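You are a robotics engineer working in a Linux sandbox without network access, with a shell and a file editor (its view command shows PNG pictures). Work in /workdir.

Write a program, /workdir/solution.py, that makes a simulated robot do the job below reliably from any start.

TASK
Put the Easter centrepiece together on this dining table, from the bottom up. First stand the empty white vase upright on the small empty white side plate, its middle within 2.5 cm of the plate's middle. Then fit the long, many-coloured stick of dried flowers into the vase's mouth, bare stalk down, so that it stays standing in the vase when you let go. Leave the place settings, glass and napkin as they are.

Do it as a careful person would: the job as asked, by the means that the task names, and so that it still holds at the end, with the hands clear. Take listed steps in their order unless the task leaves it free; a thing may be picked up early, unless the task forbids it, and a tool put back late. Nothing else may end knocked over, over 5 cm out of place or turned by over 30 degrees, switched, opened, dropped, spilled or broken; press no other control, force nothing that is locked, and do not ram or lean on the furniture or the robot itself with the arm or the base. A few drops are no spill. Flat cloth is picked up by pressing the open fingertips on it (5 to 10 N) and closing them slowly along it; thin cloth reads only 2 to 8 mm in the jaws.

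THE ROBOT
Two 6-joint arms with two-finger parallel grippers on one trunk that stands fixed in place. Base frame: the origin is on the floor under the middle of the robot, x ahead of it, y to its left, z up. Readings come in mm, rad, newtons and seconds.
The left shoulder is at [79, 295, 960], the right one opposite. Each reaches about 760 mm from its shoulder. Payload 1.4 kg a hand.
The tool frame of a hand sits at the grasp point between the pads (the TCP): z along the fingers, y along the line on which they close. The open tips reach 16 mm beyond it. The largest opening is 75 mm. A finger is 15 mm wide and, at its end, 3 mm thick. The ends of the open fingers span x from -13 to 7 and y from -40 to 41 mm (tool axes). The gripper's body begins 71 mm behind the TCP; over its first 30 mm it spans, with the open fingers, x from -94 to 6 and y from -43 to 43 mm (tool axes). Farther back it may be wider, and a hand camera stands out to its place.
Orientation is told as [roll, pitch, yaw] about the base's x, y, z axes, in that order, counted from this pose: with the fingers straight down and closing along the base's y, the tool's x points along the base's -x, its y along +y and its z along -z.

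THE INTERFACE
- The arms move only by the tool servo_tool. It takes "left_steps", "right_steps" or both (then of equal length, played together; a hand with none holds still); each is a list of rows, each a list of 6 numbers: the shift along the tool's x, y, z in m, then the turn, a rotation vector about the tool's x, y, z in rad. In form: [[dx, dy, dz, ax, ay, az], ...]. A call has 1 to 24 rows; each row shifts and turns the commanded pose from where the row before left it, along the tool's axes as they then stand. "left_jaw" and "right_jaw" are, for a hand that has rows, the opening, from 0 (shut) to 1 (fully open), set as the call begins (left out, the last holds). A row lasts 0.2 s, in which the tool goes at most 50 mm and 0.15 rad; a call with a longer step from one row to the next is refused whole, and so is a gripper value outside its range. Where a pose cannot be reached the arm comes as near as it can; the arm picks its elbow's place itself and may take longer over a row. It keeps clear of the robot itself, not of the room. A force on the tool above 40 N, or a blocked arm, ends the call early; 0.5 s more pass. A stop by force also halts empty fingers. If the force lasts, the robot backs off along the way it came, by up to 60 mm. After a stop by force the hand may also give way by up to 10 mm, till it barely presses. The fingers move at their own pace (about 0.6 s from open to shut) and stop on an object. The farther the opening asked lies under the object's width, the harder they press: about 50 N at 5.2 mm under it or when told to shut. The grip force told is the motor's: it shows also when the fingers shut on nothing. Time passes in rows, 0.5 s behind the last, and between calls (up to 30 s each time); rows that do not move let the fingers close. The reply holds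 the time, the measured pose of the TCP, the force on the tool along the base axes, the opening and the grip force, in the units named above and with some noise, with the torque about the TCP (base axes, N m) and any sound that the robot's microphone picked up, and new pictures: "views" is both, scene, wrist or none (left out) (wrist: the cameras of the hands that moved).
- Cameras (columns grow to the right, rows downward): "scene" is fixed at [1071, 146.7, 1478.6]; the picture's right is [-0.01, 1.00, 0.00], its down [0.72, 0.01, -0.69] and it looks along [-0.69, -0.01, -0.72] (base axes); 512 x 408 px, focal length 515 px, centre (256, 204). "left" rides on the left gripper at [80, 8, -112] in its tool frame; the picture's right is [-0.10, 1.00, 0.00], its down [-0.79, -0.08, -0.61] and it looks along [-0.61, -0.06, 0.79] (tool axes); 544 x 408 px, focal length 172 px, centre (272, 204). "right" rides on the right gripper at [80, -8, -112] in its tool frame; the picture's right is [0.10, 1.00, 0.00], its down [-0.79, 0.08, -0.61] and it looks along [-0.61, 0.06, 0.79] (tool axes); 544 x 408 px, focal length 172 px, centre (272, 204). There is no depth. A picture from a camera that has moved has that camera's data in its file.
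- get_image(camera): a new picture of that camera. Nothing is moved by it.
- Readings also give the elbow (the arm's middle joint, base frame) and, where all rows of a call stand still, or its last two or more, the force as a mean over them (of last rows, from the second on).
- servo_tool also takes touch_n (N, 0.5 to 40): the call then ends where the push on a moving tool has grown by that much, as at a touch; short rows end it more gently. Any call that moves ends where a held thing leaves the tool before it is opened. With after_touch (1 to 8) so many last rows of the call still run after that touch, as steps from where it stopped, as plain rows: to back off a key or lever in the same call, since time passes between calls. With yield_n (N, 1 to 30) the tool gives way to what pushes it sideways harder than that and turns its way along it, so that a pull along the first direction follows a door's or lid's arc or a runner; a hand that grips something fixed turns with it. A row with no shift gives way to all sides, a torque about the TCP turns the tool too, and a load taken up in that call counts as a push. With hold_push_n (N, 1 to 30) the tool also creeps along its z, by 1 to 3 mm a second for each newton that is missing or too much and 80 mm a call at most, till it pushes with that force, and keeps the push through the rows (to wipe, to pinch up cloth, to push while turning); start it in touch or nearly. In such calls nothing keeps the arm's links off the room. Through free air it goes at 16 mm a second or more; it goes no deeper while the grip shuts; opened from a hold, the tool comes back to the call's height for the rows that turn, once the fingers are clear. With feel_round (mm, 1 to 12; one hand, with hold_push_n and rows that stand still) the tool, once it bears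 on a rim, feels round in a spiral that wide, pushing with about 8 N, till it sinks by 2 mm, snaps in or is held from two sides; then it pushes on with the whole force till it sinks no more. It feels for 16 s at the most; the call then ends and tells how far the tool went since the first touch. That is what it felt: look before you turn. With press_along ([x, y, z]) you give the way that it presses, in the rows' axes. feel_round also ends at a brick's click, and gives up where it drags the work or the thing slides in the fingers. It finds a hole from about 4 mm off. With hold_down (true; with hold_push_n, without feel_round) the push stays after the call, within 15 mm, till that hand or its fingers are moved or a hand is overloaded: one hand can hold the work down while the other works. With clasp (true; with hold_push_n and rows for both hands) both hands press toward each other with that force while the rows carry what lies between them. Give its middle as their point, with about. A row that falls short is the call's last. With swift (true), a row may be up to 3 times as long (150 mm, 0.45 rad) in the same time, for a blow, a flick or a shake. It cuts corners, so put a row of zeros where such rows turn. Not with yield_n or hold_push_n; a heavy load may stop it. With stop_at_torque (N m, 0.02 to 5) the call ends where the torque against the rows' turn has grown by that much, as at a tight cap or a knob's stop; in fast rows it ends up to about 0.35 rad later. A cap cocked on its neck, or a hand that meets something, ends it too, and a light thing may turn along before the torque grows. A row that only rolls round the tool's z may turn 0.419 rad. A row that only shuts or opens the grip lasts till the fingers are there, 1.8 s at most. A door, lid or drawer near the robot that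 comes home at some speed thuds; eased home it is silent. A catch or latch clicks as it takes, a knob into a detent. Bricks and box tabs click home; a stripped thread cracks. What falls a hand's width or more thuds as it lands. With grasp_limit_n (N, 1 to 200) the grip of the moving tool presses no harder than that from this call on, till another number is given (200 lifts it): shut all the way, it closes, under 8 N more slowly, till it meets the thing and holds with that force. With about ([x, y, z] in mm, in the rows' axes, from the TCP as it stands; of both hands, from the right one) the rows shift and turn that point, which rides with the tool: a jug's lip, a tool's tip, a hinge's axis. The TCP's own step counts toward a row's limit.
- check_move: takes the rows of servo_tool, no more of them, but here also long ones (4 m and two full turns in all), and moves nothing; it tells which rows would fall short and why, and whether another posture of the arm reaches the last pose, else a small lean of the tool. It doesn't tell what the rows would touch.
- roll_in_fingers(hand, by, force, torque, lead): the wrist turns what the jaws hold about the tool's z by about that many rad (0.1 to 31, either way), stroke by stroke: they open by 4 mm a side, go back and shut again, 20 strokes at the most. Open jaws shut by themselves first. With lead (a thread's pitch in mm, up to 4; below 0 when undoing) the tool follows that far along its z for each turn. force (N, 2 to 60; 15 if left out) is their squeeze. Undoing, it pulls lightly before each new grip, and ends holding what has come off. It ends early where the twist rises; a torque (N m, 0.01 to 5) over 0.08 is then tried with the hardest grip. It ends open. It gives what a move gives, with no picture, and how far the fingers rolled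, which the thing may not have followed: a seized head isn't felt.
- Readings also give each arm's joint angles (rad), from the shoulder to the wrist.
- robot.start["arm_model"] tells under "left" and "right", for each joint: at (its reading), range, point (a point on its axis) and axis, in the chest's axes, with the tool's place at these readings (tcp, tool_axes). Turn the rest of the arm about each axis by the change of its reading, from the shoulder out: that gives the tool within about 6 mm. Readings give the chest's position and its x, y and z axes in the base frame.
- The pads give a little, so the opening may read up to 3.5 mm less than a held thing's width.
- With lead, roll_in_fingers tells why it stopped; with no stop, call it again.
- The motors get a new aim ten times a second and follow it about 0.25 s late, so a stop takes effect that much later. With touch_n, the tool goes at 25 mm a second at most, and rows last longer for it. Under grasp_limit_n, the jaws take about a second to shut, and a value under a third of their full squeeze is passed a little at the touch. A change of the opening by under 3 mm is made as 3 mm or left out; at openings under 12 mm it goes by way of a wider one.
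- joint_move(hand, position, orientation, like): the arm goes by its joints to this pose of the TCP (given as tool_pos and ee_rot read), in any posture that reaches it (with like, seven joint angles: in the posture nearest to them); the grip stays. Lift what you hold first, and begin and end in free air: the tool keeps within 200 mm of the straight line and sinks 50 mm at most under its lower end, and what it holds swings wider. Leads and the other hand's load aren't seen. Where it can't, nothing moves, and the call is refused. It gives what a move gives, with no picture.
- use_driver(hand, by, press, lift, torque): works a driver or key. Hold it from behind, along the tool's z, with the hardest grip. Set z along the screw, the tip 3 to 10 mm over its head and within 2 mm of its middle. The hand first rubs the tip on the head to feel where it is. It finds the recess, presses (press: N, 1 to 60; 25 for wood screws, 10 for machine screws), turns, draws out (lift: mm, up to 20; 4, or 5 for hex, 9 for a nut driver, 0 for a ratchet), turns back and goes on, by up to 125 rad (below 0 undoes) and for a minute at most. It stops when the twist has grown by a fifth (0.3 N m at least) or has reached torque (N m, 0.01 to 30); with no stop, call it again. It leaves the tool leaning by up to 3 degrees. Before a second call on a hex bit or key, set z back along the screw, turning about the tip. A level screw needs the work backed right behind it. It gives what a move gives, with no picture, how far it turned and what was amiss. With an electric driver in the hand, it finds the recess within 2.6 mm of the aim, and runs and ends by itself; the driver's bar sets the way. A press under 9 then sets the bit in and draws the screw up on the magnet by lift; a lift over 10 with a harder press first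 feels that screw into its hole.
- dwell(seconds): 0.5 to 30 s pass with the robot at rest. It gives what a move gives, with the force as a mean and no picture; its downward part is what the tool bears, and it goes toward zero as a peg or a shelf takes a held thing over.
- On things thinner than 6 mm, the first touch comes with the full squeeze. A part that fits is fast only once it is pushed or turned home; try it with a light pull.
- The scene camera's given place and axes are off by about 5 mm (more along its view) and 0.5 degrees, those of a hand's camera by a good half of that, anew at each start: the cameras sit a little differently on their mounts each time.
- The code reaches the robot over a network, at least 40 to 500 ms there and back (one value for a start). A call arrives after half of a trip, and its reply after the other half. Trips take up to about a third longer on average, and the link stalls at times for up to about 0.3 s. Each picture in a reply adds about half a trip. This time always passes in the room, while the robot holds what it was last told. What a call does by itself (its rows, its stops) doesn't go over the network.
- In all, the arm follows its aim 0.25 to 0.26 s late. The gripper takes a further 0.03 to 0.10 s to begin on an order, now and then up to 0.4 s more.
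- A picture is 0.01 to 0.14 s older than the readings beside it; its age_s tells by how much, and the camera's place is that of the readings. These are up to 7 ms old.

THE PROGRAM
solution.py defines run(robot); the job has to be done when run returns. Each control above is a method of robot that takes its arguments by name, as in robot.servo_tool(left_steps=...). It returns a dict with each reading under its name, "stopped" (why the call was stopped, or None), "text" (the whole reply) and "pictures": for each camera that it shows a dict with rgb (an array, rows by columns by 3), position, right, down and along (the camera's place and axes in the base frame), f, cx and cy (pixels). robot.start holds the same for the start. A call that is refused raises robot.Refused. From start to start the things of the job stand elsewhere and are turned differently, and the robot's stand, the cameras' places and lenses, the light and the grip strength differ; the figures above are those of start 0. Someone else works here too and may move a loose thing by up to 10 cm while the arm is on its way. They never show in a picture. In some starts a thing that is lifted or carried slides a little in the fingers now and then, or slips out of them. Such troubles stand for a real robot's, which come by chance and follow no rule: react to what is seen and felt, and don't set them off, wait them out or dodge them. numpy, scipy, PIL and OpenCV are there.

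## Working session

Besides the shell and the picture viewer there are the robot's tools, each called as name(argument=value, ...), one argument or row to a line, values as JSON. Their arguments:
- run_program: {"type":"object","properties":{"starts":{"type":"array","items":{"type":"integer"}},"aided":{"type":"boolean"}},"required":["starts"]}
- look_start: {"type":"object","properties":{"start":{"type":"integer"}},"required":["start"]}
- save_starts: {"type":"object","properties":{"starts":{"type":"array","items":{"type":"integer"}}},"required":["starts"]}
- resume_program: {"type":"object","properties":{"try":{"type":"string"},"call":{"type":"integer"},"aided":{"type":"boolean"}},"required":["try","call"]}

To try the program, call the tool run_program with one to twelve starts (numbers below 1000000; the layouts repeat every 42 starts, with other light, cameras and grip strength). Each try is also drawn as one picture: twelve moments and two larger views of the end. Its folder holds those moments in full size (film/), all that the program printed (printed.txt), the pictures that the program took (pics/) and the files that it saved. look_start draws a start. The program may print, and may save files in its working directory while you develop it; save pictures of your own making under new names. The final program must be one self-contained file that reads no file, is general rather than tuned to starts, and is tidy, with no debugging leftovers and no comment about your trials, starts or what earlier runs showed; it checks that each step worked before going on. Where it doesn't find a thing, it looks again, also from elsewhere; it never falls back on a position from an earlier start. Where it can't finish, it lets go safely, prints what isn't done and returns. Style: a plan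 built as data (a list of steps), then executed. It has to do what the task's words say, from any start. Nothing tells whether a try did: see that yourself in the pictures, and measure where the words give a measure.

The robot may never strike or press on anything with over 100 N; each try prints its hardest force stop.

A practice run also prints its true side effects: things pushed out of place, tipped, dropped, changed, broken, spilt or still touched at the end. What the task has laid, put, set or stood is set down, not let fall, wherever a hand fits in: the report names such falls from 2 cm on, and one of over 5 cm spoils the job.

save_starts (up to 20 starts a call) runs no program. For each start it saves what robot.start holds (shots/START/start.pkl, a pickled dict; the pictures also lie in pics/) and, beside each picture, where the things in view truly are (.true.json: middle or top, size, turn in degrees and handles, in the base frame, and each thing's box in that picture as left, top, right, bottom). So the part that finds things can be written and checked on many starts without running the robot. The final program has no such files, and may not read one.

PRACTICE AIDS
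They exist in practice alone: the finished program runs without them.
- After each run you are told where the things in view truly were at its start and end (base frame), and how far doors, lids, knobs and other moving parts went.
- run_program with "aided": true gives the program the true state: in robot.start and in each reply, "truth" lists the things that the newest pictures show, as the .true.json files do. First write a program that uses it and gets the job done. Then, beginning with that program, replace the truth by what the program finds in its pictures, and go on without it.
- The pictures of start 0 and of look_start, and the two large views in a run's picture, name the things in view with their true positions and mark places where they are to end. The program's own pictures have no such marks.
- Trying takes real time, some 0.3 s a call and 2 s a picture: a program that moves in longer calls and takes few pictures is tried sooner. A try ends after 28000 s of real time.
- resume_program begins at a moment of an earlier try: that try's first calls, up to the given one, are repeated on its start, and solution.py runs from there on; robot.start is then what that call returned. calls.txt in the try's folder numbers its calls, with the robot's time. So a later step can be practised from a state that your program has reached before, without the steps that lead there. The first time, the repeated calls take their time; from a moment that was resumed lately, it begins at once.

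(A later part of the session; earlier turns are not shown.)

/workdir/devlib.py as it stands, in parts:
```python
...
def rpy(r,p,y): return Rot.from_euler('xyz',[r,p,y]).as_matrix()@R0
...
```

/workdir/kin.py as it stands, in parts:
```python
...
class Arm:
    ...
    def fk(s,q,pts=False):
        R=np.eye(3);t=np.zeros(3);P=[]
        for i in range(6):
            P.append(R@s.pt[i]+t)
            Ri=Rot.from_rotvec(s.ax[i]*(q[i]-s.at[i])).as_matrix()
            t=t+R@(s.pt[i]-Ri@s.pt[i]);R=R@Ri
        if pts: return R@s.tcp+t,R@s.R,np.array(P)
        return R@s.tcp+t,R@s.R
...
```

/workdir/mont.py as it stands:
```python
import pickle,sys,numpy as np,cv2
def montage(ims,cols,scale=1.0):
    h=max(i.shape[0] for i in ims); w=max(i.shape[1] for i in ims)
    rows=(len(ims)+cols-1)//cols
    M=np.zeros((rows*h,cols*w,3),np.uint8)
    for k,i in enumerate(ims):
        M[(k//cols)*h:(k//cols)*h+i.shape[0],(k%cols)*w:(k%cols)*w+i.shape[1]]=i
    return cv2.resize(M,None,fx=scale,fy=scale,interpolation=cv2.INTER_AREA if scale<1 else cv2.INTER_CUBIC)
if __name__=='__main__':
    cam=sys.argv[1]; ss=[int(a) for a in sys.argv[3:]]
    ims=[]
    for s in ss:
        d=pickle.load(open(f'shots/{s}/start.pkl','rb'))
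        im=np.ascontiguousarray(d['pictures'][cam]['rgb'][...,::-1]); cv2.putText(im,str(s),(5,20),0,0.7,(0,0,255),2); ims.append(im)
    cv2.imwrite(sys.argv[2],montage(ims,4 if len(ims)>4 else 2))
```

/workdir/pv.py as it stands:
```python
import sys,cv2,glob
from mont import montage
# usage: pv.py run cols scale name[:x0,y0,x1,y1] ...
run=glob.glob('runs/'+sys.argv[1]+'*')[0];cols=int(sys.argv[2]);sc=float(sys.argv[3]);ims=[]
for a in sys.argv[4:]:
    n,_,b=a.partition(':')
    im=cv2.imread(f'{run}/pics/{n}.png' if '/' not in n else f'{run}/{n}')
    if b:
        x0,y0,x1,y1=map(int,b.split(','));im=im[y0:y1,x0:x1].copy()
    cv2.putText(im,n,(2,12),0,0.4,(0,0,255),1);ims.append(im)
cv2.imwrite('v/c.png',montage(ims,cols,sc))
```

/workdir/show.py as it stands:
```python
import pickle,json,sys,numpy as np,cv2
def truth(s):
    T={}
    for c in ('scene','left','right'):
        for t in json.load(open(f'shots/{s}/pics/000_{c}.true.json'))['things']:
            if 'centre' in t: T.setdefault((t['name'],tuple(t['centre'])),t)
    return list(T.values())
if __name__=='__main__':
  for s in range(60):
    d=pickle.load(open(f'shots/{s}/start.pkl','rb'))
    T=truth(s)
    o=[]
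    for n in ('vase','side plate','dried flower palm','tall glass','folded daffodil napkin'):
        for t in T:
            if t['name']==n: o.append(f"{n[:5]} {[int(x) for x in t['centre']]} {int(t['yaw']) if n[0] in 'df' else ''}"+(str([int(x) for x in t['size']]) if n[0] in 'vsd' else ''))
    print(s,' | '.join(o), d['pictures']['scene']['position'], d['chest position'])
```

run_program(
  starts=[0],
  aided=true,
)

```text
start 0: the program ran to its end; ended at 44 s after 16 calls; force stops 0; side effects: none; picture: runs/005_start0/film.png
truly, at the start (base frame, mm): vase middle [671.0, 272.0, 820.0], turned 140.0 degrees; side plate middle [453.0, -28.0, 768.0], turned 135.0 degrees; dried flower palm middle [394.0, 47.0, 775.0], turned -135.0 degrees; tall glass middle [317.0, 111.0, 828.0], turned 135.0 degrees; folded daffodil napkin middle [338.0, 80.0, 837.0], turned -133.0 degrees; boiled egg half middle [360.0, 344.0, 777.0], turned 39.0 degrees; soup plate middle [346.0, 357.0, 784.0], turned 126.0 degrees; soup spoon middle [171.0, 258.0, 766.0], turned -42.0 degrees; glass charger plate middle [346.0, 361.0, 770.0], turned -154.0 degrees; sausage slice middle [351.0, 388.0, 773.0], turned 135.0 degrees; fork middle [455.0, 534.0, 766.0], turned -48.0 degrees; fork middle [647.0, -226.0, 766.0], turned 137.0 degrees
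truly, at the end (base frame, mm): vase middle [588.0, 209.0, 820.0], turned 143.0 degrees; side plate middle [453.0, -28.0, 768.0], turned 135.0 degrees; dried flower palm middle [394.0, 47.0, 775.0], turned -135.0 degrees; vase top [588.0, 209.0, 766.0], turned 143.0 degrees; folded daffodil napkin middle [338.0, 80.0, 837.0], turned -133.0 degrees; tall glass middle [317.0, 111.0, 828.0], turned 135.0 degrees; sausage slice middle [759.0, -22.0, 773.0], turned 135.0 degrees; boiled egg half middle [360.0, 344.0, 777.0], turned 39.0 degrees; soup plate middle [758.0, -49.0, 784.0], turned -70.0 degrees; glass charger plate middle [757.0, -50.0, 770.0], turned 118.0 degrees; soup plate middle [346.0, 357.0, 784.0], turned 126.0 degrees; boiled egg half middle [771.0, -65.0, 777.0], turned 43.0 degrees; glass charger plate middle [346.0, 361.0, 770.0], turned -154.0 degrees; sausage slice middle [351.0, 388.0, 773.0], turned 135.0 degrees; soup spoon middle [926.0, 53.0, 766.0], turned 136.0 degrees; fork middle [455.0, 534.0, 766.0], turned -48.0 degrees
.4 g=0.0 stop=None
back t=18.8 cmd[ 560.   20. 1000.] err[-1.7 -2.2  5.4] rot[ 0.  -0.7 -0.2] F[-1.4, 0.0, 0.2] w=74.9 g=0.1 stop=None
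pre1 t=22.9 cmd[ 560.  220. 1000.] err[ 0.3  3.  -9. ] rot[-0.   1.   0.3] F[5.3, -0.8, -0.3] w=37.8 g=0.1 stop=None
pre3 t=24.8 cmd[655. 223. 910.] err[-3.7 -3.   4.2] rot[0.1 0.1 0.2] F[-12.3, 2.0, -1.6] w=37.8 g=0.1 stop=None
in t=27.1 cmd[668. 223. 860.] err[-1.2 -2.4  8.1] rot[-0.  -0.3  0.1] F[-8.4, 1.2, 1.7] w=37.8 g=0.0 stop=None
grip t=29.6 cmd[668. 223. 860.] err[-0.2  1.4  8.8] rot[ 0.5 -0.5  0.3] F[-4.1, 0.1, 2.1] w=8.2 g=49.6 stop=None
lift t=32.3 cmd[668. 223. 910.] err[-16.9   0.7 -28.4] rot[ 0.2  5.2 -0.1] F[-7.0, 1.5, -5.7] w=7.8 g=50.0 stop=None
carry t=35.2 cmd[608. 163. 910.] err[-14.2   1.  -34.1] rot[ 0.4  6.  -0.4] F[6.3, -1.7, -4.1] w=7.8 g=50.4 stop=None
[{'name': 'vase', 'centre': [590.0, 211.0, 824.0], 'size': [104.0, 104.0, 120.0], 'yaw': 143.0, 'tilt': 6, 'foot_top_z': [757.0, 892.0]}]
down t=36.9 cmd[608. 163. 850.] err[-13.1   1.5  23.6] rot[ 0.1  5.7 -0.4] F[-2.7, 0.1, -0.9] w=7.8 g=49.9 stop=stopped in row 3 (left hand): the force on the tool changed by as much as was asked; the commanded pose now lies on the row's line, as far along as the tool got
clock: 36.9
left_tool_pos: [594.9, 164.5, 873.6]
left_ee_rot: [-0.004, -0.686, -0.056]
left_contact_force: [-2.7, 0.1, -0.9]
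left_wrist_torque: [-0.02, -0.19, 0.05]
left_width: 7.8
left_finger_force: 49.9
left_joint angles: [0.276, 0.717, 0.0, 1.381, 0.37, 1.705, 0.171]
left_elbow: [245.8, 246.9, 1159.1]
right_tool_pos: [249.8, -331.7, 1000.0]
right_ee_rot: [-0.006, -0.164, -0.002]
right_contact_force: [-0.4, 1.1, 0.2]
right_wrist_torque: [0.01, 0.0, -0.01]
right_width: 74.9
right_finger_force: 0.0
right_joint angles: [-0.148, -0.284, 0.0, 1.974, 1.288, 1.553, -0.145]
right_elbow: [7.0, -292.1, 1212.9]
left joints allow a turn about the tool's z of: [2.269, -1.92]
chest position: [0.1, 0.1, 960.0]
chest axes: [[1.0, 0.0, 0.0], [0.0, 1.0, 0.0], [0.0, 0.0, 1.0]]
stopped in row 3 (left hand): the force on the tool changed by as much as was asked; the commanded pose now lies on the row's line, as far along as the tool got
still t=38.8 cmd[594.9 164.5 873.6] err[0.  0.1 0. ] rot[0. 0. 0.] F[-2.1, 1.1, -0.6] w=7.8 g=50.0 stop=None
open t=41.3 cmd[594.9 164.5 873.6] err[-0.1 -0.4 -0.1] rot[0. 0. 0.] F[-0.6, 0.0, -0.5] w=37.8 g=0.0 stop=None
up t=43.4 cmd[579.9 164.5 943.6] err[ 0.2  1.9 -9.8] rot[ 0.3  1.  -0.2] F[1.2, 0.5, -1.6] w=37.8 g=0.1 stop=None
```

```bash
cd /workdir; head -6 runs/005_start0/printed.txt | cut -c1-200; python3 pv.py 005 3 1 003_scene 004_scene 005_scene 009_left 010_left 012_left 009_scene 010_scene 012_scene
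```

```text
 t=2.8 cmd[ 250. -330. 1000.] err[-0.2 -1.8  0.1] rot[-0.4  0.5 -0.1] F[4.5, 0.6, 2.5] w=74.9 g=0.1 stop=None
a t=5.4 cmd[ 520.  200. 1020.] err[-0.5 -2.4  0.5] rot[-0.5  0.3  0.1] F[-0.6, 0.4, 0.5] w=74.9 g=0.1 stop=None
side t=9.4 cmd[ 560.   20. 1000.] err[0.  2.6 2.8] rot[-0.3  0.6  0.5] F[-6.1, 2.2, 1.3] w=74.9 g=0.0 stop=None
side shut t=12.0 cmd[ 560.   20. 1000.] err[0.1 2.3 1.3] rot[0.  0.2 0.3] F[-3.6, 0.4, 0.5] w=7.4 g=0.0 stop=None
back shut t=15.9 cmd[ 560.   20. 1000.] err[-1.6 -1.9  5.2] rot[-0.  -0.6 -0.2] F[-0.2, -0.4, 0.5] w=7.4 g=0.0 stop=None
back t=18.8 cmd[ 560.   20. 1000.] err[-1.7 -2.2  5.4] rot[ 0.  -0.7 -0.2] F[-1.4, 0.0, 0.2] w=74.9 g=0.1 stop=None[ WARN:0@0.010] global loadsave.cpp:275 findDecoder imread_('runs/005_start0/pics/003_scene.png'): can't open/read file: check file path/integrity
Traceback (most recent call last):
  File "/workdir/pv.py", line 11, in <module>
    cv2.imwrite('v/c.png',montage(ims,cols,sc))
                          ~~~~~~~^^^^^^^^^^^^^
  File "/workdir/mont.py", line 3, in montage
    h=max(i.shape[0] for i in ims); w=max(i.shape[1] for i in ims)
  File "/workdir/mont.py", line 3, in <genexpr>
    h=max(i.shape[0] for i in ims); w=max(i.shape[1] for i in ims)
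          ^^^^^^^
AttributeError: 'NoneType' object has no attribute 'shape'
```

View /workdir/v/c.png

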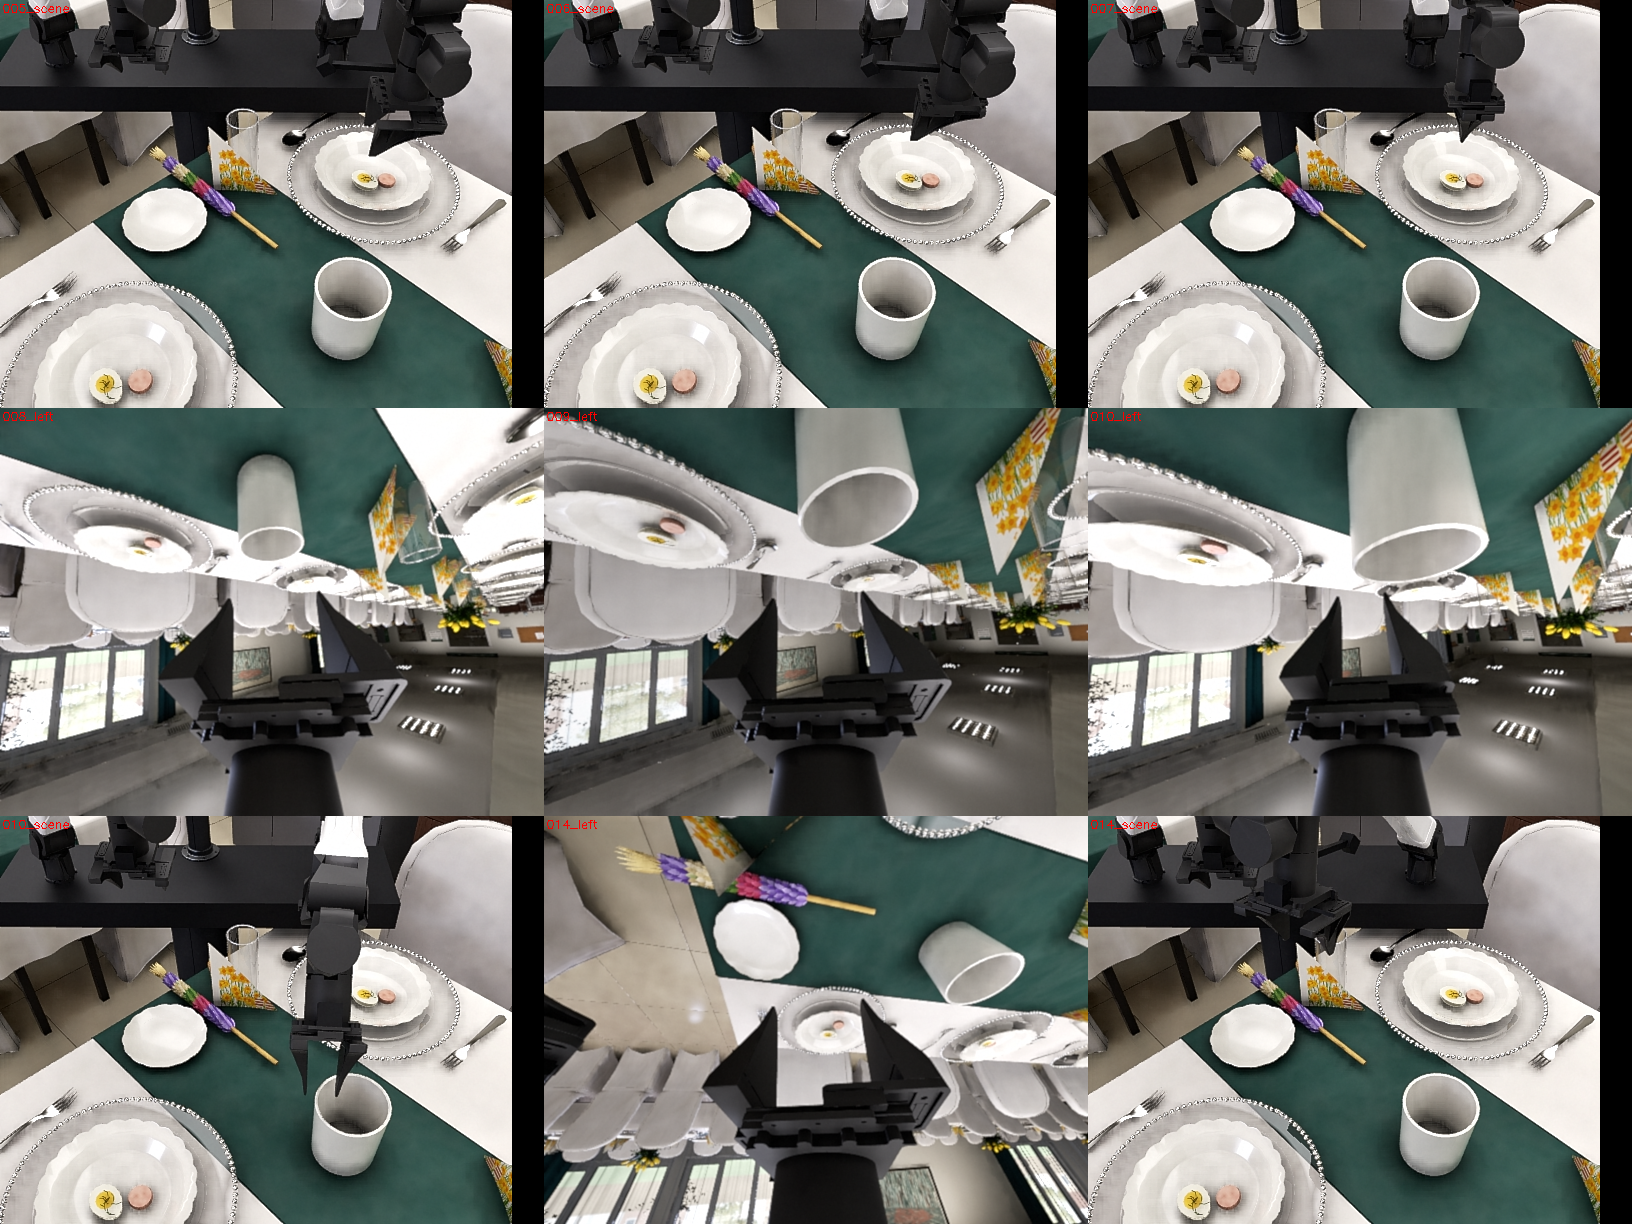

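```bash
cd /workdir; rm v/c.png; ls runs/005_start0/pics | grep scene.png | tr '\n' ' '; python3 pv.py 005 3 1 004_scene 005_scene 006_scene 010_left 011_left 013_left 007_scene 011_scene 013_scene
```

```text
000_scene.png 004_scene.png 005_scene.png 006_scene.png 007_scene.png 009_scene.png 010_scene.png 011_scene.png 012_scene.png 013_scene.png 014_scene.png 016_scene.png 017_scene.png 
```

View /workdir/v/c.png

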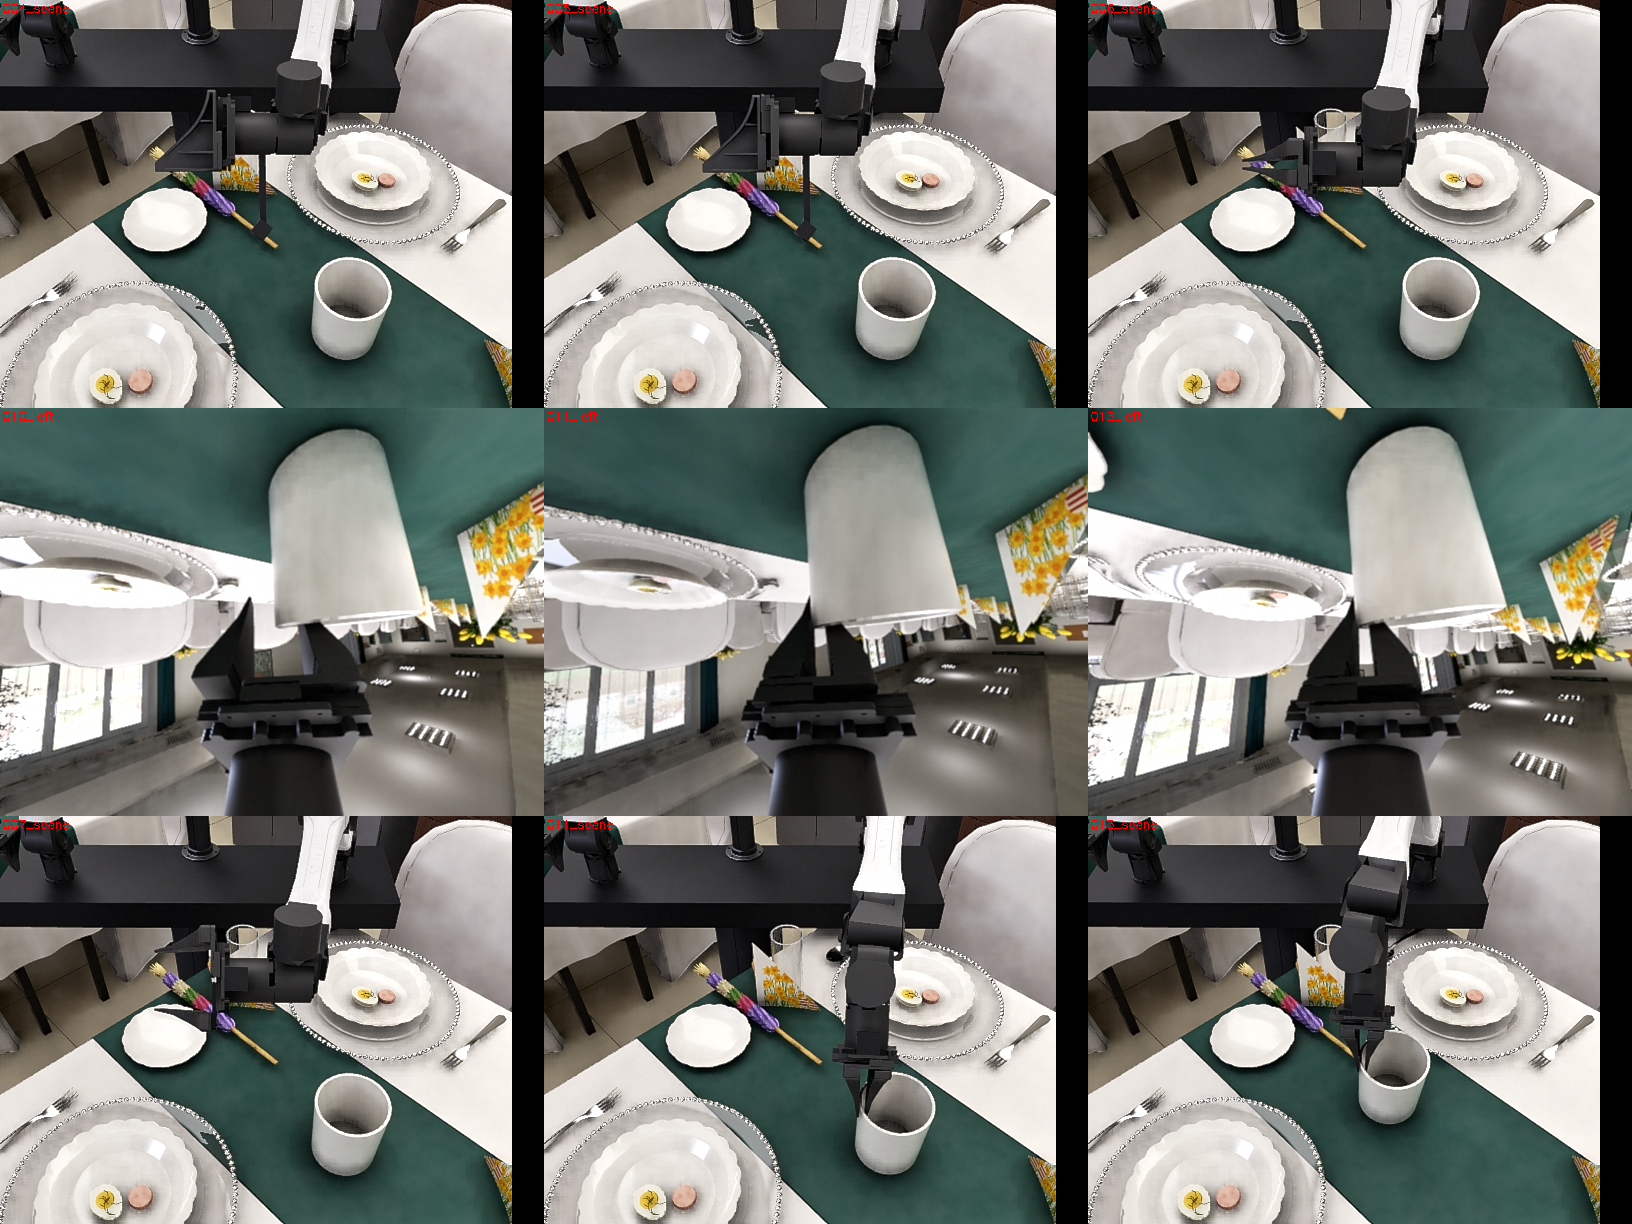

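```bash
cd /workdir; cat > t2.py <<'E'
import pickle,cv2,numpy as np
from devlib import *
from mont import montage
log={l[0]:l for l in pickle.load(open('runs/005_start0/log.pkl','rb'))}
ims=[]
for tag,ax in (('side shut',0),('back',1),('back shut',1)):
    r=log[tag][3];c=r['pictures']['scene'];p=np.array(r['left_tool_pos']);R=rpy(*r['left_ee_rot'])
    zs=np.arange(40,-270,-0.5);us=np.arange(-130,110,0.5) if ax==0 else np.arange(-90,90,0.5)
    Z,U=np.meshgrid(zs,us)
    P=np.stack([U,0*U,Z],-1) if ax==0 else np.stack([0*U-40,U,Z],-1)
    W=P@R.T+p-c['position'];d=W@c['along']
    im=cv2.remap(c['rgb'][...,::-1],(c['cx']+c['f']*(W@c['right'])/d-.5).astype('f4'),(c['cy']+c['f']*(W@c['down'])/d-.5).astype('f4'),cv2.INTER_CUBIC)
    im=(255*(im/255.)**0.6).astype('u1')
    for z in range(40,-270,-20):
        x=int((40-z)*2);im[::4,x]=(0,255,255);cv2.putText(im,str(z),(x,10),0,0.3,(0,0,255))
    for u in range(-120,110,20):
        y=int((u-us[0])*2)
        if 0<=y<im.shape[0]: im[y,::4]=(0,255,255);cv2.putText(im,str(u),(0,y),0,0.3,(0,0,255))
    ims.append(im)
cv2.imwrite('v/c.png',cv2.resize(np.hstack([np.vstack([ims[0],np.zeros((240,620,3),'u1')]),np.vstack(ims[1:])]),None,fx=1.25,fy=1.25))
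E
python3 t2.py
```

```text
(no output)
```

View /workdir/v/c.png

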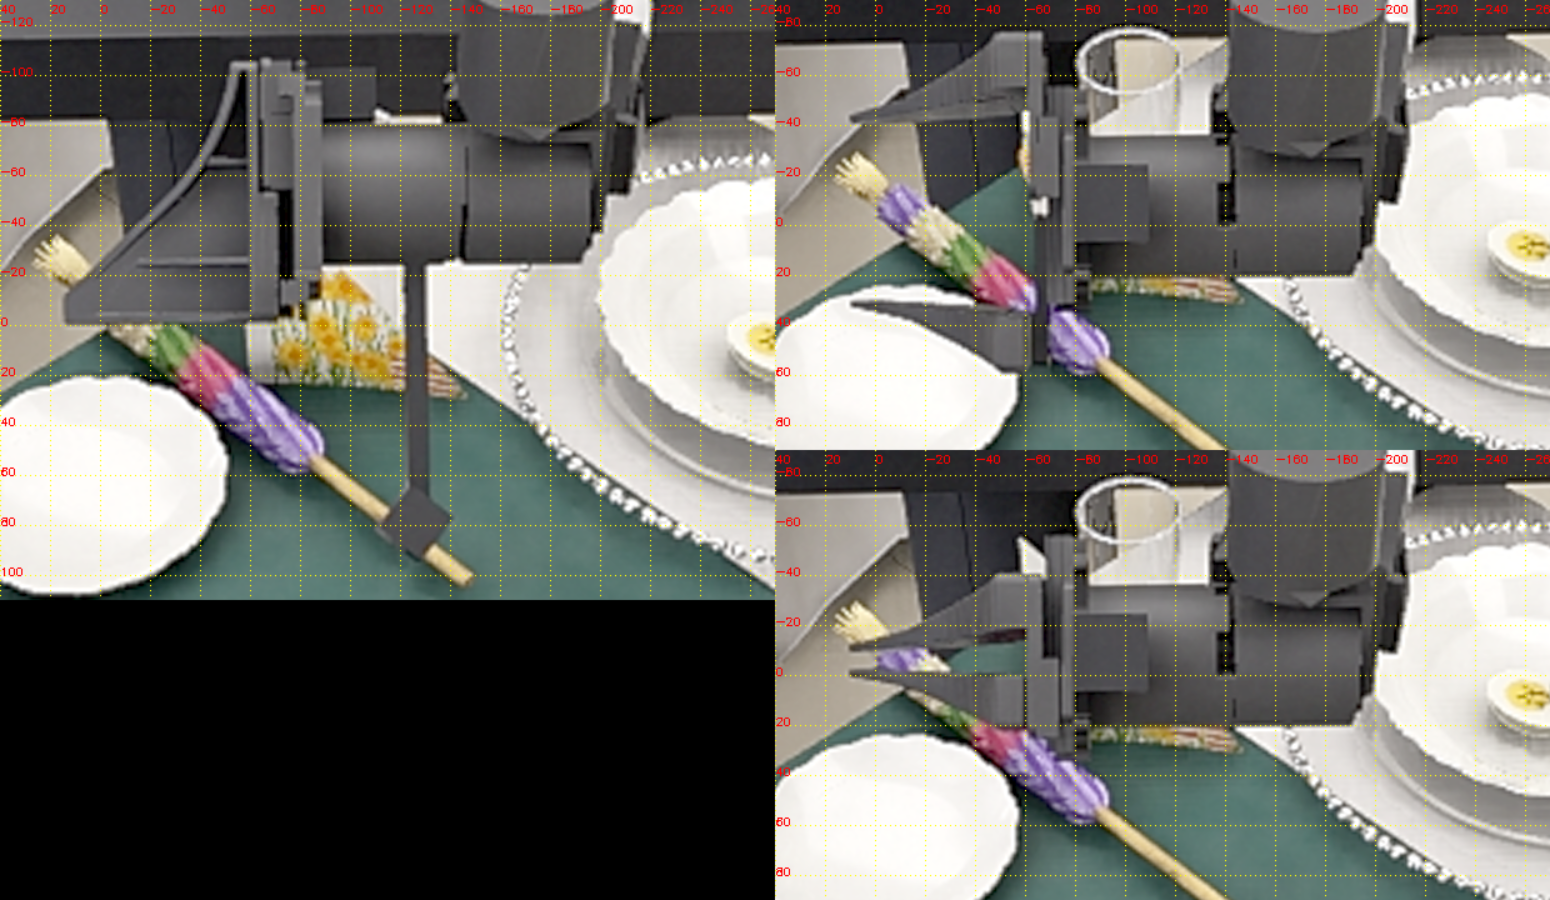

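```bash
cd /workdir; cat > t3.py <<'E'
import pickle,cv2,numpy as np
from mont import montage
from show import truth
def proj(c,P):
    W=np.atleast_2d(P)-c['position'];d=W@c['along']
    return np.c_[c['cx']+c['f']*(W@c['right'])/d,c['cy']+c['f']*(W@c['down'])/d]
ims=[]
for s in (1,7,8,33,15,9):
    c=pickle.load(open(f'shots/{s}/start.pkl','rb'))['pictures']['scene']
    T={t['name']:t for t in truth(s)}
    C=np.array(T['dried flower palm']['centre']);u=np.array([1,1,0])/2**.5;v=np.array([-1,1,0])/2**.5
    m=proj(c,C+[0,0,30])[0];x0,y0=int(m[0]-125),int(m[1]-95)
    im=cv2.warpAffine(c['rgb'][...,::-1],np.array([[2.6,0,-2.6*x0+.8],[0,2.6,-2.6*y0+.8]]),(650,500),flags=cv2.INTER_CUBIC)
    def pt(a,b,z): 
        q=(proj(c,np.r_[(C+a*u+b*v)[:2],z])[0]-[x0,y0])*2.6;return tuple(int(round(x)) for x in q)
    for a in (-179,-100,0,44,179): cv2.circle(im,pt(a,0,775),3,(255,255,0),-1)
    ap=pt(-14,26,915);ft=pt(-14,26,760);w1=pt(80,102,760);w2=pt(-115,96,760)
    for p,q in ((ap,ft),(ap,w1),(ap,w2),(ft,w1),(ft,w2)): cv2.line(im,p,q,(255,0,0),1)
    ims.append(im)
cv2.imwrite('v/c.png',montage(ims,3))
E
python3 t3.py
```

```text
(no output)
```

View /workdir/v/c.png

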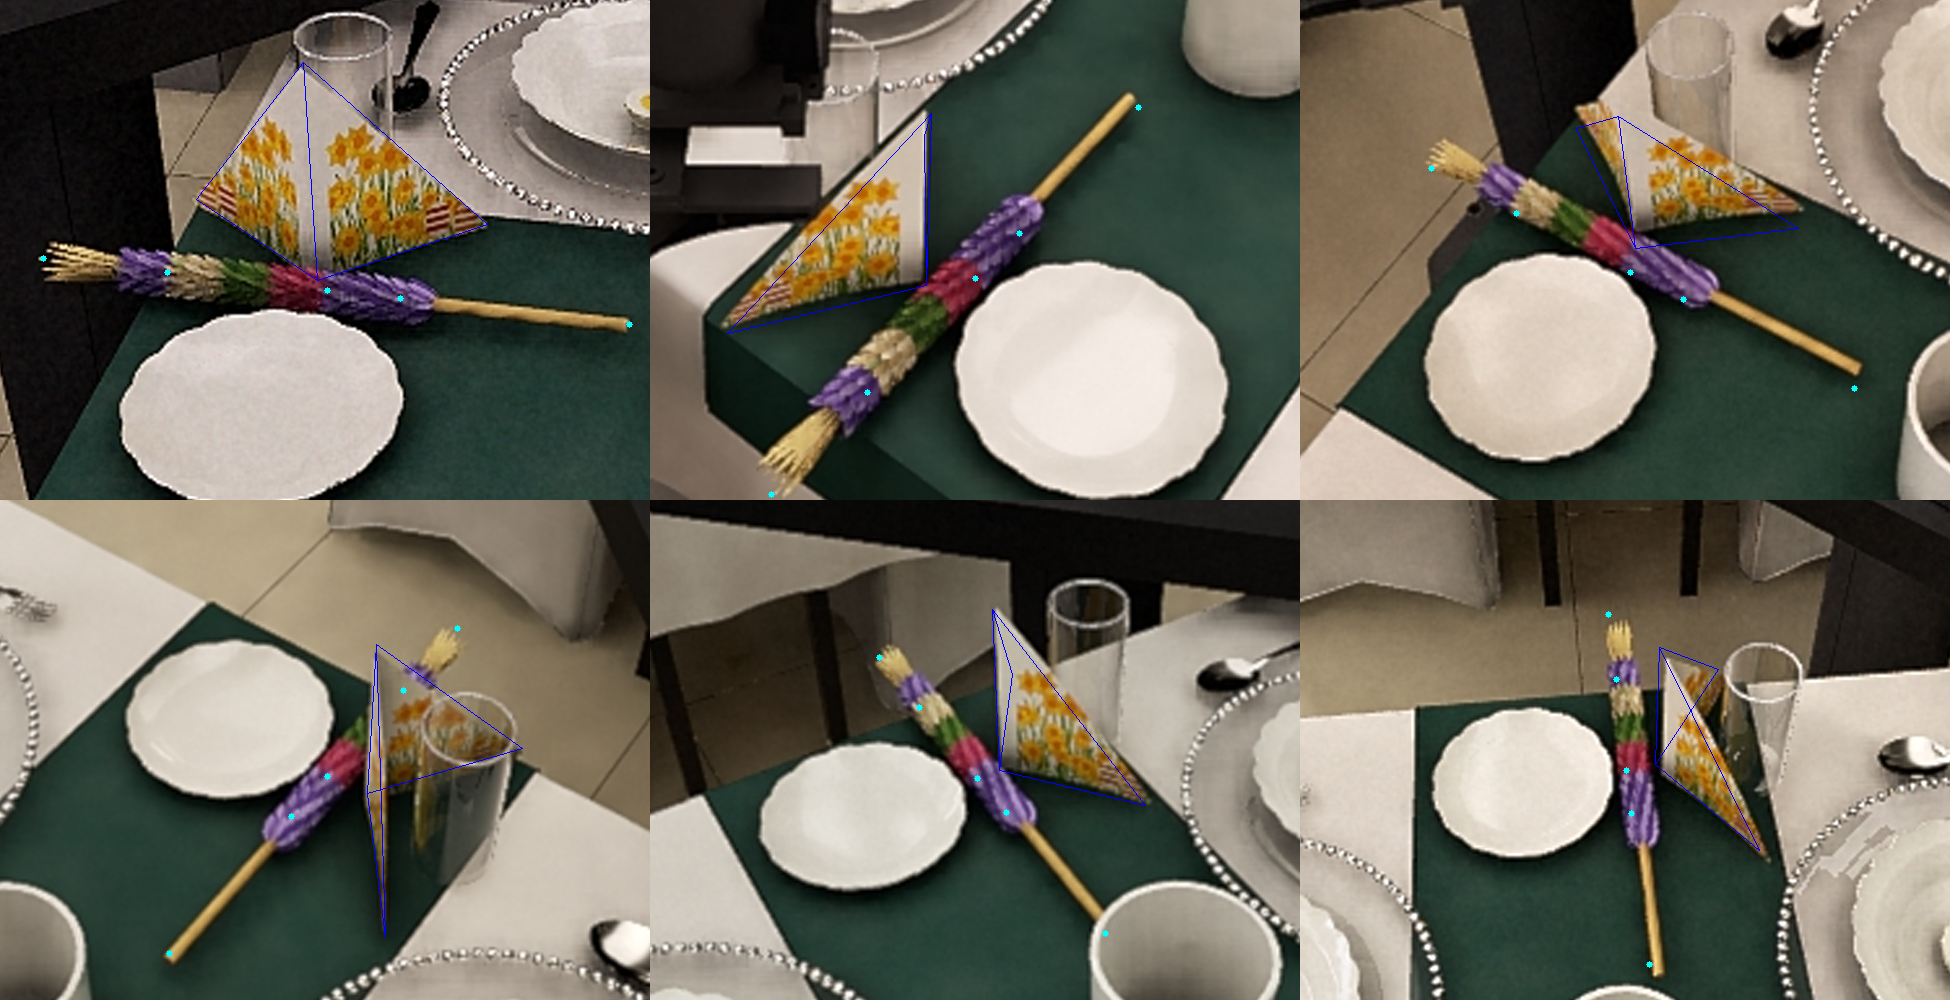

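```bash
cd /workdir; cat > t4.py <<'E'
import pickle,numpy as np
from kin import *
np.set_printoptions(precision=3,suppress=True,linewidth=150)
# geometry of the arm at zero angles
for s in (0,12,48):
  d=pickle.load(open(f'shots/{s}/start.pkl','rb'))
  for side in ('left','right'):
    A=Arm(d['arm_model'][side])
    p,R,P=A.fk(np.array([0,0,np.pi/2,np.pi/2,np.pi/2,0]),True)
    print(s,side,np.round(P,1).tolist(),np.round(p,1),np.round(R,3).tolist())
for side in ('left','right'):
  A=Arm(d['arm_model'][side]);q=np.array([0,0,np.pi/2,np.pi/2,np.pi/2,0]);p0,R0_=A.fk(q)
  for i in range(6):
    q2=q.copy();q2[i]+=.1;print(side,i,Rot.from_matrix(A.fk(q2)[1]@R0_.T).as_rotvec()*10)
# robot's base plate, by triangulation of its front corners
def ray(s,u,v):
    c=pickle.load(open(f'shots/{s}/start.pkl','rb'))['pictures']['scene']
    r=c['along']+c['right']*(u-c['cx'])/c['f']+c['down']*(v-c['cy'])/c['f'];return c['position'],r/np.linalg.norm(r)
def tri(obs):
    A=np.zeros((3,3));b=np.zeros(3)
    for o in obs:
        p,r=ray(*o);M=np.eye(3)-np.outer(r,r);A+=M;b+=M@p
    return np.linalg.solve(A,b)
print(tri([(0,400,88),(1,308,100),(8,378,884-816),(6,459,548-408)]),tri([(0,395,111),(1,306,124),(8,376,910-816),(6,455,577-408)]))
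E
python3 t4.py
```

```text
0 left [[60.0, 300.0, 919.1], [80.0, 299.9, 960.0], [80.0, 300.0, 1224.0], [325.0, 300.0, 1284.0], [364.5, 300.0, 1210.0], [325.0, 300.0, 1174.7]] [ 281.   300.1 1043.7] [[-1.0, -0.0, -0.0], [-0.0, 1.0, 0.0], [0.0, 0.0, -1.0]]
0 right [[60.0, -300.0, 919.1], [79.9, -300.0, 960.0], [80.0, -300.0, 1224.0], [325.0, -299.9, 1284.0], [364.5, -300.0, 1210.1], [325.0, -300.0, 1174.7]] [ 281.  -300.  1043.7] [[-1.0, -0.0, 0.0], [-0.0, 1.0, 0.0], [-0.0, 0.0, -1.0]]
12 left [[60.0, 300.0, 919.1], [80.0, 300.0, 960.0], [80.0, 300.0, 1224.0], [325.0, 300.0, 1284.0], [364.6, 300.0, 1210.0], [325.0, 300.0, 1174.7]] [ 281.   300.  1043.7] [[-1.0, 0.0, -0.0], [0.0, 1.0, -0.0], [0.0, -0.0, -1.0]]
12 right [[60.0, -300.0, 919.1], [80.0, -300.0, 960.0], [80.0, -300.0, 1224.0], [325.0, -299.9, 1284.0], [364.6, -300.0, 1210.0], [325.0, -300.0, 1174.7]] [ 280.9 -300.1 1043.7] [[-1.0, 0.0, -0.0], [0.0, 1.0, -0.0], [0.0, -0.0, -1.0]]
48 left [[60.0, 300.0, 919.1], [80.0, 300.0, 960.0], [80.0, 300.0, 1224.0], [325.1, 300.0, 1283.9], [364.5, 300.0, 1210.0], [325.0, 299.9, 1174.6]] [ 281.   299.9 1043.7] [[-1.0, 0.0, -0.0], [0.0, 1.0, -0.0], [0.0, -0.0, -1.0]]
48 right [[60.0, -300.0, 919.1], [80.0, -300.0, 960.0], [80.0, -300.0, 1224.0], [324.9, -300.0, 1284.0], [364.5, -300.0, 1210.0], [325.0, -300.0, 1174.7]] [ 281.  -299.9 1043.7] [[-1.0, -0.0, -0.0], [-0.0, 1.0, 0.0], [0.0, 0.0, -1.0]]
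left 0 [ 0.  0. -1.]
left 1 [-0.  1.  0.]
left 2 [-0.  1.  0.]
left 3 [-0.  1.  0.]
left 4 [ 1. -0. -0.]
left 5 [0. 0. 1.]
right 0 [ 0. -0.  1.]
right 1 [0. 1. 0.]
right 2 [ 0.  1. -0.]
right 3 [0. 1. 0.]
right 4 [-1.  0.  0.]
right 5 [-0.  0. -1.]
[155.595 425.624 878.996] [149.706 435.068 808.383]
```

```bash
cd /workdir; cat > core.py <<'E'
import numpy as np
from scipy.spatial.transform import Rotation as Rot
TABLE=760.
R0=np.diag([-1.,1,-1]);UP=np.array([0,0,1.])
LO=np.array([-2.5,-1.536,0.035,-1.536,-1.536,-2.059]);HI=np.array([2.5,2.059,3.054,1.536,1.536,2.059])
WR=np.array([44,0,166.3]);UA=264.;FA=np.hypot(245,60);FB=np.arctan2(245,60)
def rot(ax,a):
    a=np.asarray(a,float);c,s=np.cos(a),np.sin(a);M=np.zeros(a.shape+(3,3));i,j=(ax+1)%3,(ax+2)%3
    M[...,ax,ax]=1;M[...,i,i]=c;M[...,j,j]=c;M[...,j,i]=s;M[...,i,j]=-s;return M
def ik(base,p,R):
    w=p-R@WR-base;a=np.arctan2(w[...,1],w[...,0]);M=rot(2,-a)@R@R0
    b=np.arcsin(np.clip(-M[...,1,2],-1,1));ph=np.arctan2(M[...,0,2],M[...,2,2]);c=np.arctan2(M[...,1,0],M[...,1,1])
    r=np.hypot(w[...,0],w[...,1])-20+74*np.sin(ph);h=w[...,2]+74*np.cos(ph);d=np.hypot(r,h)
    k=(d*d-UA*UA-FA*FA)/(2*UA*FA);e=np.arccos(np.clip(k,-1,1))
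    q2=np.arctan2(r,h)-np.arctan2(FA*np.sin(e),UA+FA*np.cos(e));q3=e-FB+np.pi/2
    q=np.stack([a,q2,q3,ph-q2-q3+np.pi,b,c],-1)
    m=np.minimum(np.minimum(q-LO,HI-q).min(-1),(UA+FA-d)/100)
    return q,m
def fk(base,q):
    a,q2,q3,q4,b,c=np.moveaxis(q,-1,0);ph=q2+q3+q4-np.pi;e=q2+q3-np.pi/2+FB
    r=20+UA*np.sin(q2)+FA*np.sin(e)-74*np.sin(ph);h=UA*np.cos(q2)+FA*np.cos(e)-74*np.cos(ph)
    R=rot(2,a)@rot(1,ph)@rot(0,b)@rot(2,c)@R0
    return base+np.stack([r*np.cos(a),r*np.sin(a),h],-1)+R@WR,R
BASE={'left':np.array([60,300,960.]),'right':np.array([60,-300,960.])}
def hand(w):
    "points x,y,z,radius"
    F=[]
    for s in (-1,1):
        for z,x0,t in ((16,-6,2),(0,-14,5),(-20,-35,12),(-40,-65,22),(-52,-96,28),(-68,-96,28)):
            for x in np.linspace(x0,7,2+int((7-x0)/35)): F.append((x,s*(w/2+t),z,0))
    B=[(x,y,-78,10) for x in (-88,-45,-2) for y in (-35,0,35)]+[(-44,0,z,30) for z in (-110,-145,-180)]+[(-95,0,-170,40)]
    C=[(x,0,-125,6) for x in (0,20,40,60)]+[(87,0,-123,20)]
    return np.array(F),np.array(B+C)
def clear(P,r,cols):
    "P(...,n,3) cols (m,4): x,y,radius,top"
    rho=np.hypot(P[...,None,0]-cols[:,0],P[...,None,1]-cols[:,1])-cols[:,2];h=P[...,None,2]-cols[:,3]
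    d=np.hypot(np.maximum(rho,0),np.maximum(h,0))+np.minimum(np.maximum(rho,h),0)
    return (d.min(-1)-r).min(-1)
def body_clear(P,r):
    d=np.stack([P[...,0]-155,np.abs(P[...,2]-843)-36],-1)
    return (np.linalg.norm(np.maximum(d,0),axis=-1)+np.minimum(d.max(-1),0)-r).min(-1)
def place(p,R,pts): return p[...,None,:]+np.einsum('...ij,nj->...ni',R,pts[:,:3])
if __name__=='__main__':
    import pickle
    np.set_printoptions(precision=3,suppress=True,linewidth=150)
    d=pickle.load(open('shots/48/start.pkl','rb'))
    for s in BASE:
        R=Rot.from_euler('xyz',d[s+'_ee_rot']).as_matrix()@R0;q,m=ik(BASE[s],np.array(d[s+'_tool_pos']),R);print(q,m,d[s+'_joint angles'],fk(BASE[s],q)[0],d[s+'_tool_pos'])
E
python3 core.py
cat > t5.py <<'E'
from core import *
import itertools
np.set_printoptions(precision=1,suppress=True,linewidth=170)
def world(C,yaw):
    u=np.array([np.cos(yaw),np.sin(yaw)]);v=np.array([-u[1],u[0]]);P=lambda a,b:C[:2]+a*u+b*v
    cols=[]
    for w in ((80,102),(-115,96)):
        for t in np.linspace(0,.9,7): cols.append([*P(-14+(w[0]+14)*t,26+(w[1]-26)*t),3,915-155*t])
    cols.append([*P(-9,100),31,895]);plate=P(-12,-95)
    return np.array(cols),plate,np.r_[u,0]
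def frame(d):  # stick frame: x toward the stalk's tip, z downward-ish
    z=-UP-d*(d@-UP);z/=np.linalg.norm(z);return np.c_[d,np.cross(z,d),z]
for C,yaw in (((394,47),45),((429,12),45),((429,82),45),((500,12),45),((362,55),0)):
  C=np.r_[C,775.];cols,plate,u=world(C,np.radians(yaw))
  cols2=np.vstack([cols,[*plate,52,887],[*plate,76,777]])
  for drag in (0,100,150,200):
    out=[]
    for side in BASE:
      for s,flip,th in itertools.product((-112,-80,-50,-20,0),(0,1),range(-20,50,10)):
        # tool in stick frame; th>0: fingers toward stalk
        G=rot(1,np.radians(th))@rot(2,np.pi*flip)
        if (flip==0 and th>10 ) or (flip==1 and th<-10) or (flip==0 and th<-20): continue
        if flip==1 and th>30 and s>-60: continue
        F,B=hand(52)
        rolls=np.radians([-20,-10,0,10,20]);R=frame(u)@rot(0,rolls)@G;p=np.broadcast_to(C+(s+drag)*u+[0,0,4],(5,3))
        m=ik(BASE[side],p,R)[1];PB=place(p,R,B)
        cl=np.min([clear(place(p,R,F),0,cols2)+8*0,clear(PB,B[:,3],cols2),body_clear(PB,B[:,3]),(PB[...,2]-B[:,3]).min(-1)-770,m*200+10*(m>0.03)-1000*(m<0.03)],0)
        if cl.max()<5: continue
        az,sp=np.meshgrid(np.radians(np.arange(0,360,15)),np.radians(np.arange(0,360,15)));az=az.ravel();sp=sp.ravel()
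        e=np.c_[np.cos(az),np.sin(az),0*az];sc=np.full(len(az),1e3)
        for lean,off,z in ((15,-5,915),(18,-20,830),(31,-41,775)):
            S=rot(2,az)@rot(1,np.radians(90+lean))@rot(0,sp);tip=np.r_[plate,z]+e*off;pp=tip-S[:,:,0]*(179-s);RR=S@G
            mm=ik(BASE[side],pp,RR)[1];PB=place(pp,RR,B)
            sc=np.min([sc,mm*200,clear(place(pp,RR,F),0,cols2),clear(PB,B[:,3],cols2),(PB[...,2]-B[:,3]).min(-1)-800],0)
        k=sc.argmax();out.append((round(min(cl.max(),sc[k])),side,s,flip,th,int(np.degrees(rolls[cl.argmax()])),round(cl.max()),round(sc[k]),int(np.degrees(az[k])),int(np.degrees(sp[k]))))
    out.sort(reverse=True);print(C[:2],drag);
    for o in out[:3]: print('    ',o)
E
python3 t5.py
```

```text
[-0.716  0.186  1.472  1.438 -0.007  0.716] 0.09812551099597089 [0.716, 0.187, 0.0, 1.473, 1.438, 1.564, 0.716] [ 263.4   83.1 1016.5] [263.4, 83.1, 1016.5]
[ 0.547  0.278  1.514  1.348  0.01  -0.543] 0.188138804528583 [0.546, 0.278, 0.0, 1.515, 1.347, 1.562, 0.545] [ 309.8 -119.4  978.4] [309.8, -119.4, 978.4]
[394.  47.] 0
     (24, 'right', -112, 1, 40, -10, 24, 34, 239, 150)
     (20, 'left', -112, 0, 10, 0, 20, 113, 239, 255)
     (14, 'left', -112, 1, 40, -10, 24, 14, 180, 165)
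[394.  47.] 100
     (16, 'right', 0, 1, 30, 10, 16, 24, 315, 345)
     (16, 'right', -20, 1, 20, 0, 16, 38, 195, 90)
     (16, 'left', 0, 1, 30, 10, 16, 24, 150, 119)
[394.  47.] 150
     (27, 'left', 0, 0, -10, 10, 27, 30, 345, 59)
     (23, 'left', 0, 1, 20, 0, 23, 26, 239, 345)
     (21, 'left', 0, 0, 0, 10, 21, 31, 14, 0)
[394.  47.] 200
     (37, 'left', -20, 1, 20, 0, 41, 37, 59, 29)
     (34, 'left', -50, 1, 10, 0, 34, 40, 59, 29)
     (33, 'left', -20, 1, 30, 0, 34, 33, 150, 119)
[429.  12.] 0
     (24, 'right', -112, 1, 40, -10, 24, 43, 195, 105)
     (20, 'left', -112, 0, 10, 0, 20, 101, 225, 239)
     (14, 'left', -112, 0, -20, 0, 14, 56, 0, 0)
[429.  12.] 100
     (16, 'right', 0, 1, 30, 10, 16, 24, 195, 105)
     (16, 'right', -20, 1, 20, 0, 16, 34, 255, 300)
     (16, 'left', 0, 1, 30, 10, 16, 24, 150, 119)
[429.  12.] 150
     (28, 'left', 0, 0, -10, 0, 28, 30, 315, 59)
     (21, 'left', 0, 1, 20, 0, 23, 21, 210, 315)
     (20, 'left', 0, 0, 0, 0, 20, 31, 270, 0)
[429.  12.] 200
     (34, 'left', -20, 0, 10, 0, 34, 47, 14, 105)
     (29, 'left', 0, 0, 10, 0, 31, 29, 285, 0)
     (29, 'left', -20, 0, 0, 0, 29, 49, 0, 90)
[429.  82.] 0
     (20, 'left', -112, 0, 10, 0, 20, 113, 239, 255)
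     (16, 'left', -112, 1, 40, -10, 24, 16, 135, 105)
     (14, 'left', -112, 0, -20, 0, 14, 56, 0, 0)
[429.  82.] 100
     (16, 'left', 0, 1, 30, 10, 16, 24, 59, 29)
     (16, 'left', -20, 1, 20, 0, 16, 30, 75, 45)
     (11, 'left', 0, 1, 0, 0, 14, 11, 195, 300)
[429.  82.] 150
     (23, 'left', 0, 1, 20, 0, 23, 26, 45, 14)
     (21, 'left', -20, 1, 10, 0, 21, 26, 225, 330)
     (19, 'left', 0, 0, 0, 10, 19, 31, 285, 0)
[429.  82.] 200
     (31, 'left', -50, 1, 10, 0, 34, 31, 225, 330)
     (30, 'left', -20, 1, 20, 0, 41, 30, 75, 45)
     (29, 'left', -20, 1, 30, 0, 34, 29, 75, 45)
[500.  12.] 0
     (20, 'left', -112, 0, 10, 0, 20, 81, 225, 255)
     (14, 'left', -112, 0, -20, 0, 14, 50, 0, 29)
     (13, 'right', -112, 1, 30, -10, 13, 36, 195, 105)
[500.  12.] 100
     (3, 'left', 0, 1, 30, 0, 12, 3, 135, 105)
     (-6, 'left', -20, 1, 30, 0, 10, -6, 135, 105)
     (-27, 'left', 0, 1, -10, -20, 17, -27, 300, 270)
[500.  12.] 150
     (14, 'left', -20, 0, -10, -10, 14, 34, 14, 90)
     (12, 'left', 0, 0, 0, -10, 12, 31, 345, 0)
     (11, 'left', 0, 1, 20, -10, 11, 12, 119, 90)
[500.  12.] 200
     (25, 'left', -20, 0, 10, -10, 25, 47, 255, 270)
     (19, 'left', 0, 0, 10, -20, 19, 27, 29, 105)
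     (15, 'left', -20, 1, 20, -20, 21, 15, 119, 90)
[362.  55.] 0
     (9, 'right', -80, 0, 10, 10, 9, 105, 0, 0)
[362.  55.] 100
     (16, 'right', 0, 1, 30, 10, 16, 26, 105, 0)
     (16, 'right', -20, 1, 20, 0, 16, 38, 300, 330)
     (16, 'left', 0, 1, 30, 10, 16, 26, 14, 0)
[362.  55.] 150
     (23, 'left', 0, 1, 20, 0, 23, 28, 14, 0)
     (21, 'left', -20, 1, 10, 0, 21, 26, 45, 29)
     (19, 'left', 0, 1, 10, 0, 34, 19, 14, 0)
[362.  55.] 200
     (38, 'left', -20, 1, 20, 0, 41, 38, 119, 105)
     (34, 'left', -20, 1, 30, 0, 34, 43, 135, 119)
     (34, 'left', -50, 1, 10, 0, 34, 42, 225, 345)
```

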